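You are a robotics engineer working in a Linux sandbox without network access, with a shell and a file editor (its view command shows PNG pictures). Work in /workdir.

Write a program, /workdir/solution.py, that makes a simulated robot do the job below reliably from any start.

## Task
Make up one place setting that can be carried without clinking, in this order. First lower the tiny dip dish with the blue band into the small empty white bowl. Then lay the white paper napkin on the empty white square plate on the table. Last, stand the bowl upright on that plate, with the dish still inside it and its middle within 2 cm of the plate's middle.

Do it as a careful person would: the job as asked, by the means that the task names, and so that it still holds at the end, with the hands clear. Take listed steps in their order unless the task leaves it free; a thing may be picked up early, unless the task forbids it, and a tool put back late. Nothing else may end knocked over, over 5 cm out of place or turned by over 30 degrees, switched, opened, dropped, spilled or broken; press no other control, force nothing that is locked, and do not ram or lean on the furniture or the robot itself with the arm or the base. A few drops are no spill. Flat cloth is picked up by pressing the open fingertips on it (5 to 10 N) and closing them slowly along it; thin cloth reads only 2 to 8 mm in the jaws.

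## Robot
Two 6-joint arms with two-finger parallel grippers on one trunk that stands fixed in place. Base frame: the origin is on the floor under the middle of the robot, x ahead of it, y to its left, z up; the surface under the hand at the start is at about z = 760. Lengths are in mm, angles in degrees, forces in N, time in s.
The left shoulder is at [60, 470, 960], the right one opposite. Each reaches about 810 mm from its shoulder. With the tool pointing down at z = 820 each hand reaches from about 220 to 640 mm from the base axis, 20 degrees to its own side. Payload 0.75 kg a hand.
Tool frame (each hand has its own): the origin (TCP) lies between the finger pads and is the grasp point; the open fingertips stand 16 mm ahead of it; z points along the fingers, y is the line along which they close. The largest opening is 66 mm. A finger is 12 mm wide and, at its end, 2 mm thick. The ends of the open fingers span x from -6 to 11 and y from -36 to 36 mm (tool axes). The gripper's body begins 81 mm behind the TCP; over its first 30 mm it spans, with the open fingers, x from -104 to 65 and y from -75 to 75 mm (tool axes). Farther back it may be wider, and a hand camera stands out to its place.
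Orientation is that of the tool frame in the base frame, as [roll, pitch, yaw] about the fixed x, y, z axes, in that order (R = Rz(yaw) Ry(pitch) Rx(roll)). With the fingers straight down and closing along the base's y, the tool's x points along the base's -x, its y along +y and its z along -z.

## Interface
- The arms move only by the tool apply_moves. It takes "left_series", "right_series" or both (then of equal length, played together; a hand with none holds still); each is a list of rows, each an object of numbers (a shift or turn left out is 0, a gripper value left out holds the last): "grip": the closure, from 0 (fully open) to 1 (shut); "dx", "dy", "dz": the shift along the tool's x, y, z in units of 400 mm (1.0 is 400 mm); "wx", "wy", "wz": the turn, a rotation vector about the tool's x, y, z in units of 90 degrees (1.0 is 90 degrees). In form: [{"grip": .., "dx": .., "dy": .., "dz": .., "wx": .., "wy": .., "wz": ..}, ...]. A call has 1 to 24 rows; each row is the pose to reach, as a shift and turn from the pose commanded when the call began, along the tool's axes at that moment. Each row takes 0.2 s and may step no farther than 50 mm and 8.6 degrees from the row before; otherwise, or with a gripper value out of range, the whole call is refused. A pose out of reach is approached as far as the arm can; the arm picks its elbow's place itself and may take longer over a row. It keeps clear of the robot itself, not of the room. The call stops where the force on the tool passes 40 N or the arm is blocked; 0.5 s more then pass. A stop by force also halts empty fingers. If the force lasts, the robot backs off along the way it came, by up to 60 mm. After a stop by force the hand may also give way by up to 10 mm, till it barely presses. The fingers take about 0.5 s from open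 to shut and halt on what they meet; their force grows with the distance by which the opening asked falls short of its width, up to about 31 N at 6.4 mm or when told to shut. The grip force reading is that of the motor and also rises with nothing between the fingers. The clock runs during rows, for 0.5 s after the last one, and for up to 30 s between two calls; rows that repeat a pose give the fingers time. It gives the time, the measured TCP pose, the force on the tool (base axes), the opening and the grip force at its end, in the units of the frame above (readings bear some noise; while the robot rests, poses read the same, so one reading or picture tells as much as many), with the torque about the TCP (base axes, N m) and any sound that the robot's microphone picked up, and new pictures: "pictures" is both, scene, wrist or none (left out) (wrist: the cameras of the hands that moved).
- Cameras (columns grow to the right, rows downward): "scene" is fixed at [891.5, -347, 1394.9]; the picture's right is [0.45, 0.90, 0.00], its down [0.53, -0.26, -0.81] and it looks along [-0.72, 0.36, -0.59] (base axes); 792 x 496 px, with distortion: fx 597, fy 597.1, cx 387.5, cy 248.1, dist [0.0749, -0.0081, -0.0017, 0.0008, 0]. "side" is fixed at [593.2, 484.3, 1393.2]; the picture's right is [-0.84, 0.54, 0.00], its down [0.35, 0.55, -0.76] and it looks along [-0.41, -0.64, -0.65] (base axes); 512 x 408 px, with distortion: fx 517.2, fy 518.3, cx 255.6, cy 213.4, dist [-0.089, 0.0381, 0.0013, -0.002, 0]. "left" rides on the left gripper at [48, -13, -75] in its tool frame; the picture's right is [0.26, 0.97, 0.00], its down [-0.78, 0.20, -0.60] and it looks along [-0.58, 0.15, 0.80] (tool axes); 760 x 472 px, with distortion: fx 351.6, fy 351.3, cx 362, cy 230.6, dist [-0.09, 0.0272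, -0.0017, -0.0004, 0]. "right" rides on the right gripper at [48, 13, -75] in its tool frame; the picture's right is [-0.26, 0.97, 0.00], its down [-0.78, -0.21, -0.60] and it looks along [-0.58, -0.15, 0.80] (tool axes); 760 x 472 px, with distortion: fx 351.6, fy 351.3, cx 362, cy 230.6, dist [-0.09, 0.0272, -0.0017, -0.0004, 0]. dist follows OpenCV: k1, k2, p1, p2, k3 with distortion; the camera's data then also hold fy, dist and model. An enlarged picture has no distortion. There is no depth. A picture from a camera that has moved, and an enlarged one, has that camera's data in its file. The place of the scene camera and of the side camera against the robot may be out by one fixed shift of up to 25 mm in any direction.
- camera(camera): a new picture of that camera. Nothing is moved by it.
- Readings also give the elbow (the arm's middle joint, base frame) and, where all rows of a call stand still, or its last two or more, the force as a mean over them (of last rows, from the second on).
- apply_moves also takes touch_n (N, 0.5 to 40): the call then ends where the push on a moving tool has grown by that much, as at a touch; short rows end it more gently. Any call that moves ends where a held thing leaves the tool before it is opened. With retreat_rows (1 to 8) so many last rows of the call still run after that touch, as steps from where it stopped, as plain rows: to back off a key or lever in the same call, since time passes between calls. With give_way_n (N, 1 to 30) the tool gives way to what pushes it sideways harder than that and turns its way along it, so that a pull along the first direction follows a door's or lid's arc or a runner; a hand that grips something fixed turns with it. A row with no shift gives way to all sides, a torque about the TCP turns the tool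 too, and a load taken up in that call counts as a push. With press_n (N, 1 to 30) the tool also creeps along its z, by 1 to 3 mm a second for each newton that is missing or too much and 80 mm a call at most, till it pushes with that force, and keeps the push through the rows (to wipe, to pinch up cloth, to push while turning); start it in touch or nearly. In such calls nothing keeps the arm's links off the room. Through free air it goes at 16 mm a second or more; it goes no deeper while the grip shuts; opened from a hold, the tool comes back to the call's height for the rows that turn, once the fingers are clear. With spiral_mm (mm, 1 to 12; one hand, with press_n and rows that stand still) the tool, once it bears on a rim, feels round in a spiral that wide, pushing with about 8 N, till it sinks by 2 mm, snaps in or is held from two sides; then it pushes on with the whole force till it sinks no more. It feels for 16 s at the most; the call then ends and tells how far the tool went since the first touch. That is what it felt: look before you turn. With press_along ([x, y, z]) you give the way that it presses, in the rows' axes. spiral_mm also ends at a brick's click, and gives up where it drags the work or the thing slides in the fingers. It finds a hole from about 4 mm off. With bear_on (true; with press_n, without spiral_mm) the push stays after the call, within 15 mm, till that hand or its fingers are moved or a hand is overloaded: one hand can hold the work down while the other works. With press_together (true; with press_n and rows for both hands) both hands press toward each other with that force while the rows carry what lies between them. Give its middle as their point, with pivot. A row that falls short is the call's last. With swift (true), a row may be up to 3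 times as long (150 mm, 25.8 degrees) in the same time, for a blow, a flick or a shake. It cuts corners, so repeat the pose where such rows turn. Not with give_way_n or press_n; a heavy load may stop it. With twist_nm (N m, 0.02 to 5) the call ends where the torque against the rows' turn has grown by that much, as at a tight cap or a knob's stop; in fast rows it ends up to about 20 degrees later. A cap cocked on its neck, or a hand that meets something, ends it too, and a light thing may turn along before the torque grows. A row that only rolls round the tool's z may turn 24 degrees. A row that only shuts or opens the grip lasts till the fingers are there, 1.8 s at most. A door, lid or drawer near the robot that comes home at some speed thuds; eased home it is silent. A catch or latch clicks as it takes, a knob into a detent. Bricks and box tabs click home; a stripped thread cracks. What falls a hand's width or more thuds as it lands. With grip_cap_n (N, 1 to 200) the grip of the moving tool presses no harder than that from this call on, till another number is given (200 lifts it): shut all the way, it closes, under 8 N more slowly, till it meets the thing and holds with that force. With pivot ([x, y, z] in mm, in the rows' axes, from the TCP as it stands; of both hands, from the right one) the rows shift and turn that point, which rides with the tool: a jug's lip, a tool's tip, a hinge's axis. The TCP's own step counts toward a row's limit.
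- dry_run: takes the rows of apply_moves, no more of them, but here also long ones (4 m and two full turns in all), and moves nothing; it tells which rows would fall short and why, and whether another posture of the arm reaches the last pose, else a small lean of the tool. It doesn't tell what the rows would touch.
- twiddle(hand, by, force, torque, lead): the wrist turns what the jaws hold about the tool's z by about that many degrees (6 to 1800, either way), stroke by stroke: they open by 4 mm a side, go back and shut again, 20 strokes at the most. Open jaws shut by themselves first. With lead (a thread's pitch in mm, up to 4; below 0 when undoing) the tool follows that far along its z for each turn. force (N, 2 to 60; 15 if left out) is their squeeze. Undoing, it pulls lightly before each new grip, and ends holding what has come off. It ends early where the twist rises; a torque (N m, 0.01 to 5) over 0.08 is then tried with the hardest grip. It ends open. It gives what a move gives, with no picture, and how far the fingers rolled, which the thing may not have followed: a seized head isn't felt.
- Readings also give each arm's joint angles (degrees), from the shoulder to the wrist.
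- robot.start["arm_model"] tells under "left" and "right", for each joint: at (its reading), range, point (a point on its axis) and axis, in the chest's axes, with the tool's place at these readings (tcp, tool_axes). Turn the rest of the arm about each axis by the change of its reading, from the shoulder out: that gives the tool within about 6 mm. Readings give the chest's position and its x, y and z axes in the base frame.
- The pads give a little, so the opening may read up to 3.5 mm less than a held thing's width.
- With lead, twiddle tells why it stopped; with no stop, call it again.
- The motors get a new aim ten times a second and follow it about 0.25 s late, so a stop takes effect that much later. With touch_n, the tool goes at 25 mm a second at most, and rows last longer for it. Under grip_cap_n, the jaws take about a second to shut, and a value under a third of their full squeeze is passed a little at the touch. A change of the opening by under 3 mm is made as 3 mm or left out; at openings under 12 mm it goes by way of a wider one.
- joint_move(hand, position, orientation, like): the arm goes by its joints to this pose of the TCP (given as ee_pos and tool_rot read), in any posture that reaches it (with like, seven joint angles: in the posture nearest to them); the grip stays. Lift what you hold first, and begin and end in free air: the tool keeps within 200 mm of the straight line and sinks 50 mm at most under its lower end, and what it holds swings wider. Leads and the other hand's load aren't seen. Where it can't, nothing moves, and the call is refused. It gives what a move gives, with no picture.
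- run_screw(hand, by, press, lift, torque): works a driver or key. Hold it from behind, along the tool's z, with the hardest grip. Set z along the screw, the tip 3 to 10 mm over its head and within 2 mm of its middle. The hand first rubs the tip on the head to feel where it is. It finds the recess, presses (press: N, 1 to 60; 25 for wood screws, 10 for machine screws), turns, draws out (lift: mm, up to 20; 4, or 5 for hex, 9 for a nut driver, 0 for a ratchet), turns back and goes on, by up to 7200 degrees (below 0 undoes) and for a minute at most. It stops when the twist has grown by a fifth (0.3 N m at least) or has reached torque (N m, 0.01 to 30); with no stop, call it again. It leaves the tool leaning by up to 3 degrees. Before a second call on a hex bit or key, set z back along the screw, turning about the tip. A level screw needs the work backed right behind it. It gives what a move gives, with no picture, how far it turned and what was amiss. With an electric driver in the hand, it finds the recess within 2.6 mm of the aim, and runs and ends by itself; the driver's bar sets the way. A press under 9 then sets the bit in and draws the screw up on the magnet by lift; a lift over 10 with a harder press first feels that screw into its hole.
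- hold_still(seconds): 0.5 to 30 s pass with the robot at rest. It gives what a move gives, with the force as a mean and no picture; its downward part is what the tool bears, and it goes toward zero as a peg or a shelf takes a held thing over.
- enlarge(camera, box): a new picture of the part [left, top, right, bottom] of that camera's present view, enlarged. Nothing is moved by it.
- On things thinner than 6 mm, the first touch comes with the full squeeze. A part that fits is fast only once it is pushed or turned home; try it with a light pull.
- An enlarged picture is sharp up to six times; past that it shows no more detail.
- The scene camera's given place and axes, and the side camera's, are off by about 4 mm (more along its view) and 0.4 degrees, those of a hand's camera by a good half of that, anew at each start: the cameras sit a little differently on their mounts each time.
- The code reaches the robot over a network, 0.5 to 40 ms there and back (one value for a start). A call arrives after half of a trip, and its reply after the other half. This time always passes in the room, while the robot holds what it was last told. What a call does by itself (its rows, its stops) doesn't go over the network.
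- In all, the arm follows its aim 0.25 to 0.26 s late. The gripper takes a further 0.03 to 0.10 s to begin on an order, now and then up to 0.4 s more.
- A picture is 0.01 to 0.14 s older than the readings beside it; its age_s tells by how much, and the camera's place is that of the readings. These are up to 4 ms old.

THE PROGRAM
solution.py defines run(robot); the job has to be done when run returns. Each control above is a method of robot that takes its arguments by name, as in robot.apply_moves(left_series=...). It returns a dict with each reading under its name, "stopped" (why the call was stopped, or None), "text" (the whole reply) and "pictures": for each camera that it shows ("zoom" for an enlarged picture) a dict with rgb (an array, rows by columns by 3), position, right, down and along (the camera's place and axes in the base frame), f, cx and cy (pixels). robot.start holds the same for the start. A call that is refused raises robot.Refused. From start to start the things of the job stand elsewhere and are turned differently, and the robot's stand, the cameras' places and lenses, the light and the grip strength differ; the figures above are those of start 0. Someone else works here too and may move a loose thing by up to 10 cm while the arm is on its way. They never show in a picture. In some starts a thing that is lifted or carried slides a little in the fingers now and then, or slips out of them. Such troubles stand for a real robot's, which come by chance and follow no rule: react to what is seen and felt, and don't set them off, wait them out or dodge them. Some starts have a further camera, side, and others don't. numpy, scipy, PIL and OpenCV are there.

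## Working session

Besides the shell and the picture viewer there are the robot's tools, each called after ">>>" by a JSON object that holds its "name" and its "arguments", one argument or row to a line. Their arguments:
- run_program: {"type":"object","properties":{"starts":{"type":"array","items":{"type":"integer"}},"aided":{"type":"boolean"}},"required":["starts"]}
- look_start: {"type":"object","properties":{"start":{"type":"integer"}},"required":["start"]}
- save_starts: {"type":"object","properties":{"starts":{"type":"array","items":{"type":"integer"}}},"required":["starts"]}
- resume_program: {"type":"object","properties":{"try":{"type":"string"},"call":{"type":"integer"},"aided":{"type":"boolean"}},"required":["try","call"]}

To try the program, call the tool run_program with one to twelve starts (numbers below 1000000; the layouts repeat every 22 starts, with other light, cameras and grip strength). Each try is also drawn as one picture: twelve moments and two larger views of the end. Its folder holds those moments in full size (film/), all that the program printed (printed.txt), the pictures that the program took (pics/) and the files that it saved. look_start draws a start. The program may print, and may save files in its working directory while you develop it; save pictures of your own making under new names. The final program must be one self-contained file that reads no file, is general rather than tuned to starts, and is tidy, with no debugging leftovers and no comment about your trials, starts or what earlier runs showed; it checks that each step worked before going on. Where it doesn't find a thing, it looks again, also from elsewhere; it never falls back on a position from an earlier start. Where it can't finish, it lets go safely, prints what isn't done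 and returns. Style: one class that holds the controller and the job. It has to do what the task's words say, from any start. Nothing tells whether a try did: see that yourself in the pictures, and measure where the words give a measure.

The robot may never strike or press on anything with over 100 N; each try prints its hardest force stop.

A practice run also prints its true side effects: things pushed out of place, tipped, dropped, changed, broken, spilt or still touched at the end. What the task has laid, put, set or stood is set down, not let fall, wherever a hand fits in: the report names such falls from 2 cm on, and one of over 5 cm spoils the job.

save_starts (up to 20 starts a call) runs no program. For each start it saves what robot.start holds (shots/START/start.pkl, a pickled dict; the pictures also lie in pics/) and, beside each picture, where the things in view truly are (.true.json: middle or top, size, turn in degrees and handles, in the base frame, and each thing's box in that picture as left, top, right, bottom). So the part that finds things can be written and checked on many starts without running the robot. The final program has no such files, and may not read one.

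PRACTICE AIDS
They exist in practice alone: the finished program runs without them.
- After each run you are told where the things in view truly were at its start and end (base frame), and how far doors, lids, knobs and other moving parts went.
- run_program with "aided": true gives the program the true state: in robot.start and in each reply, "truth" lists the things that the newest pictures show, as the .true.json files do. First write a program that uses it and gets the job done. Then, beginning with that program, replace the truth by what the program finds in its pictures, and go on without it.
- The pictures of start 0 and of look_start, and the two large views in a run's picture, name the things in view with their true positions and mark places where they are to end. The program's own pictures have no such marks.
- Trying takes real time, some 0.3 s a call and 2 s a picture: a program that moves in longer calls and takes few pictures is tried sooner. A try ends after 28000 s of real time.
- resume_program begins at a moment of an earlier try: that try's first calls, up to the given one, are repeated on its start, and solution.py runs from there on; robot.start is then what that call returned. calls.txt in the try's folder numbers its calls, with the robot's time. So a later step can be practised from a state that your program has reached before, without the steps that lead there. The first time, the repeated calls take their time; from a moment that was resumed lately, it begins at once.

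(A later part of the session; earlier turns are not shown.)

View /workdir/view/ends.png

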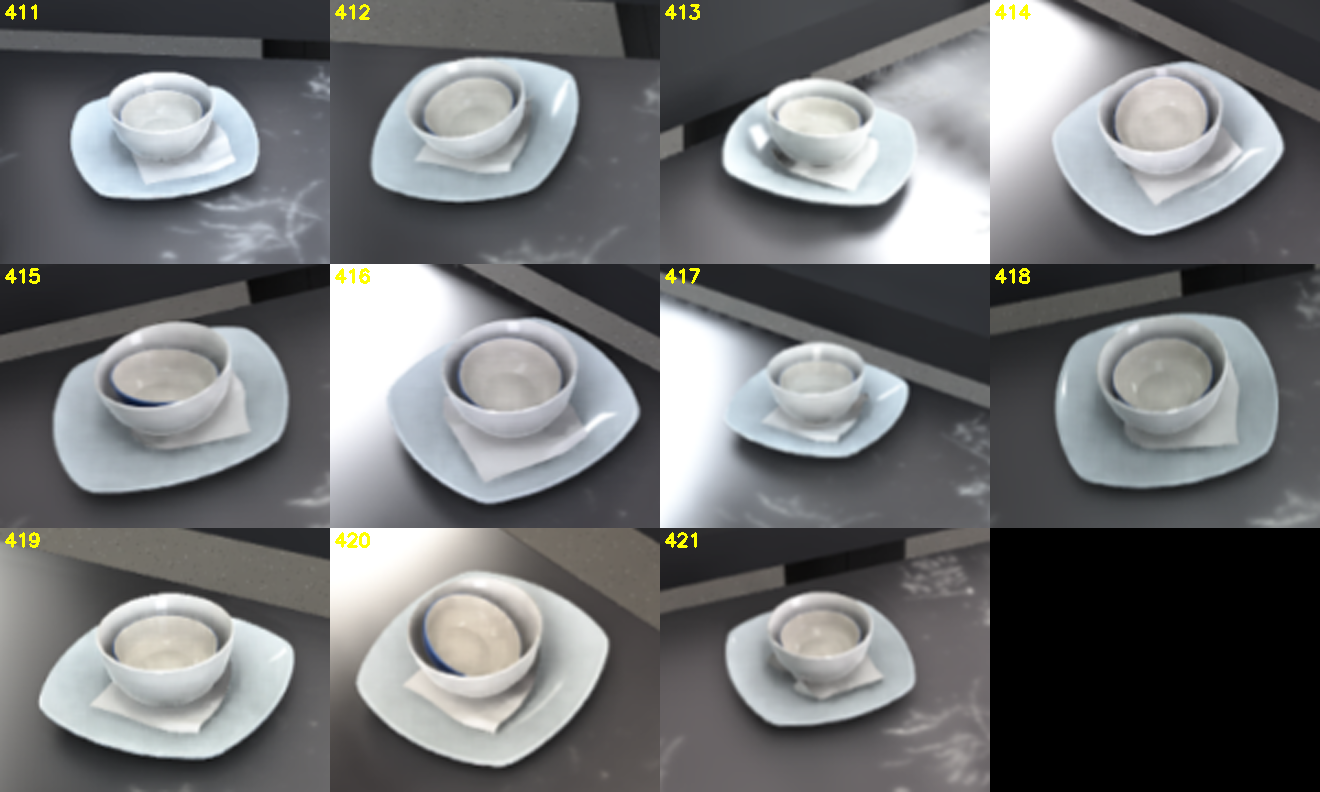

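View /workdir/runs/051_start418/film.png

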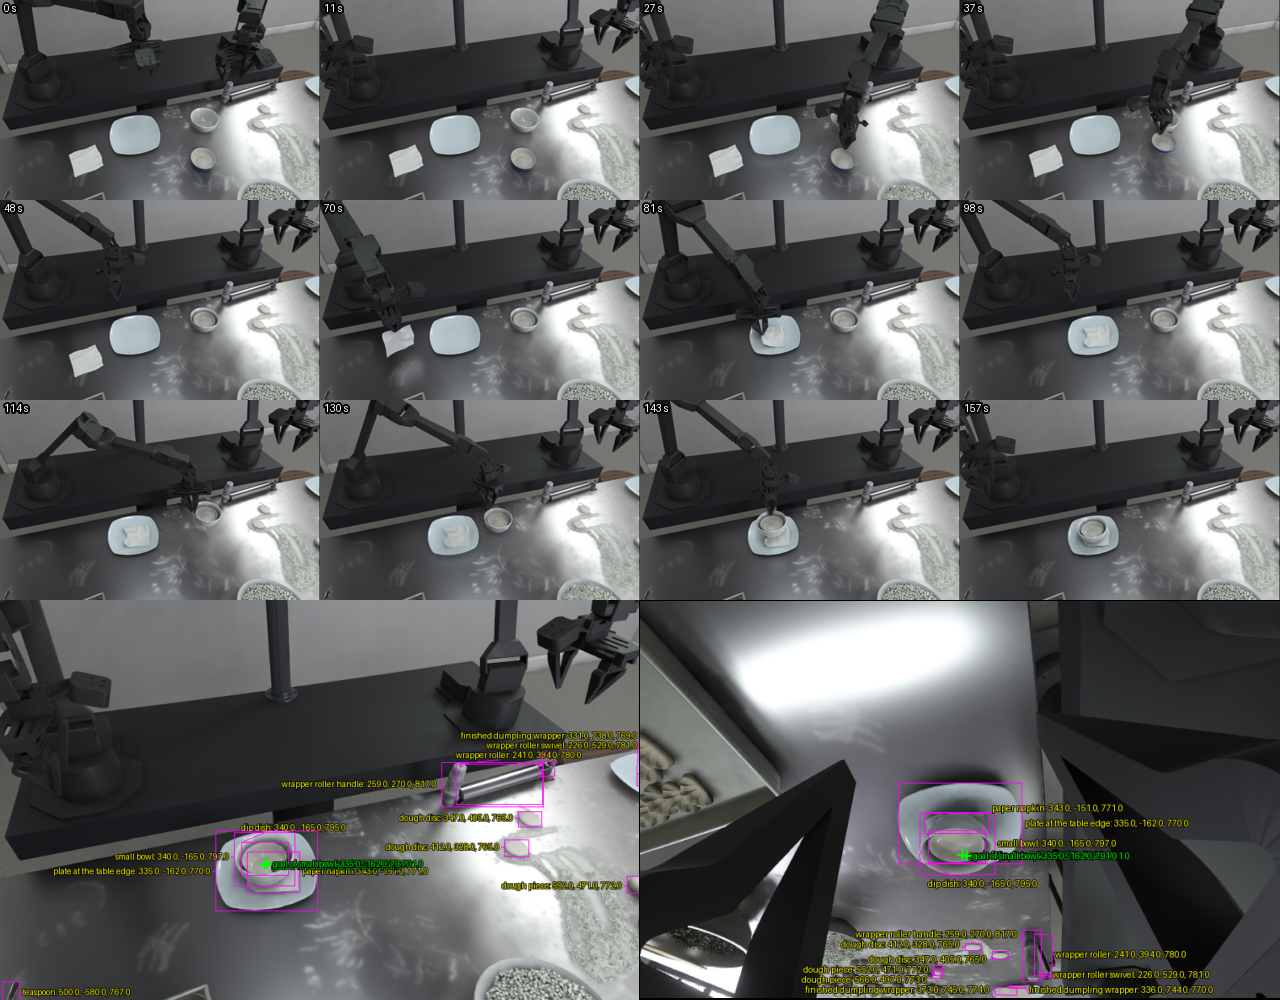

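View /workdir/runs/051_start420/film.png

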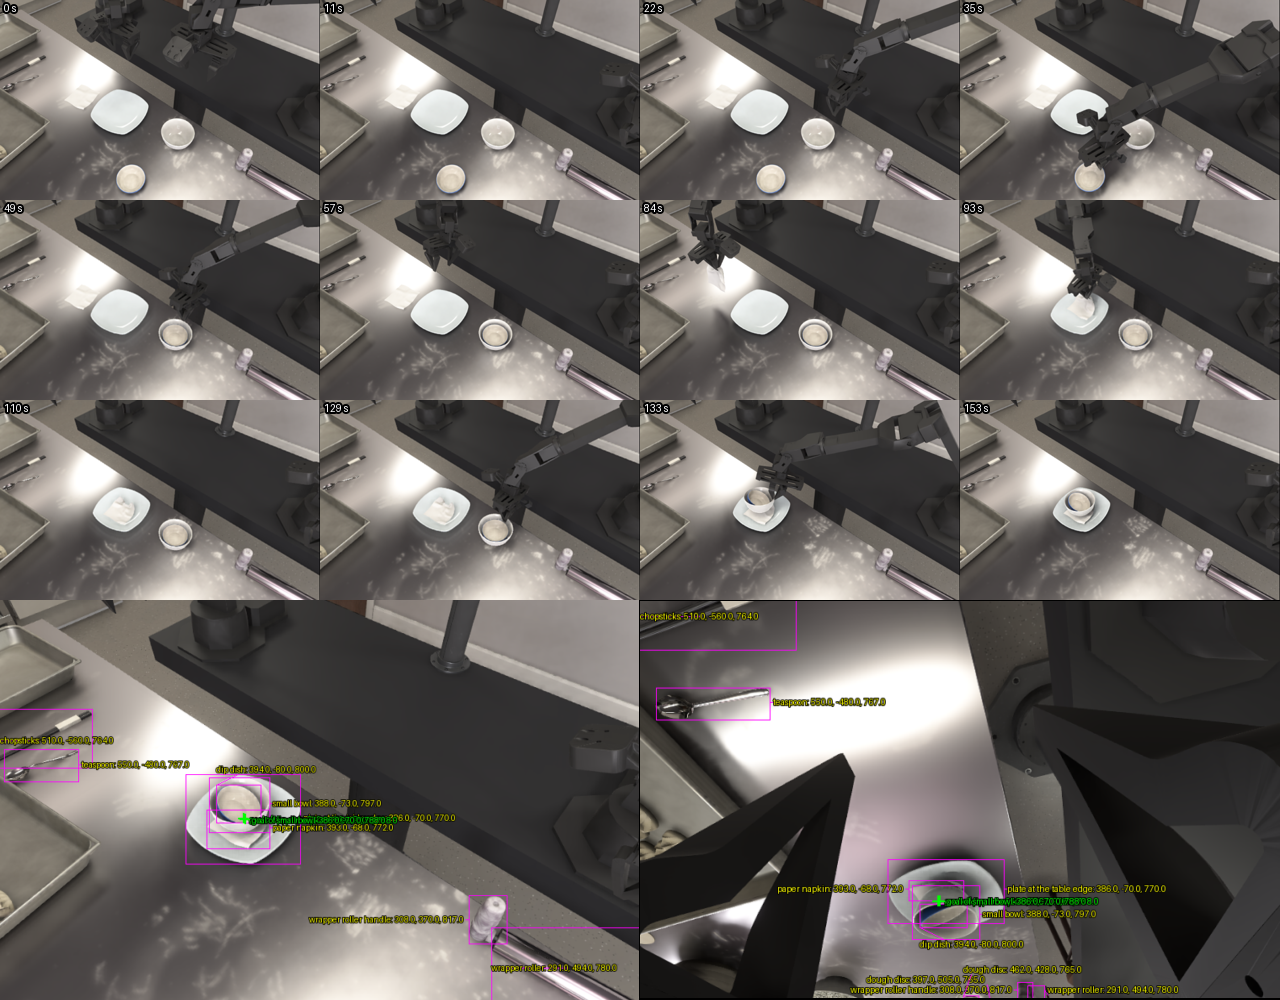

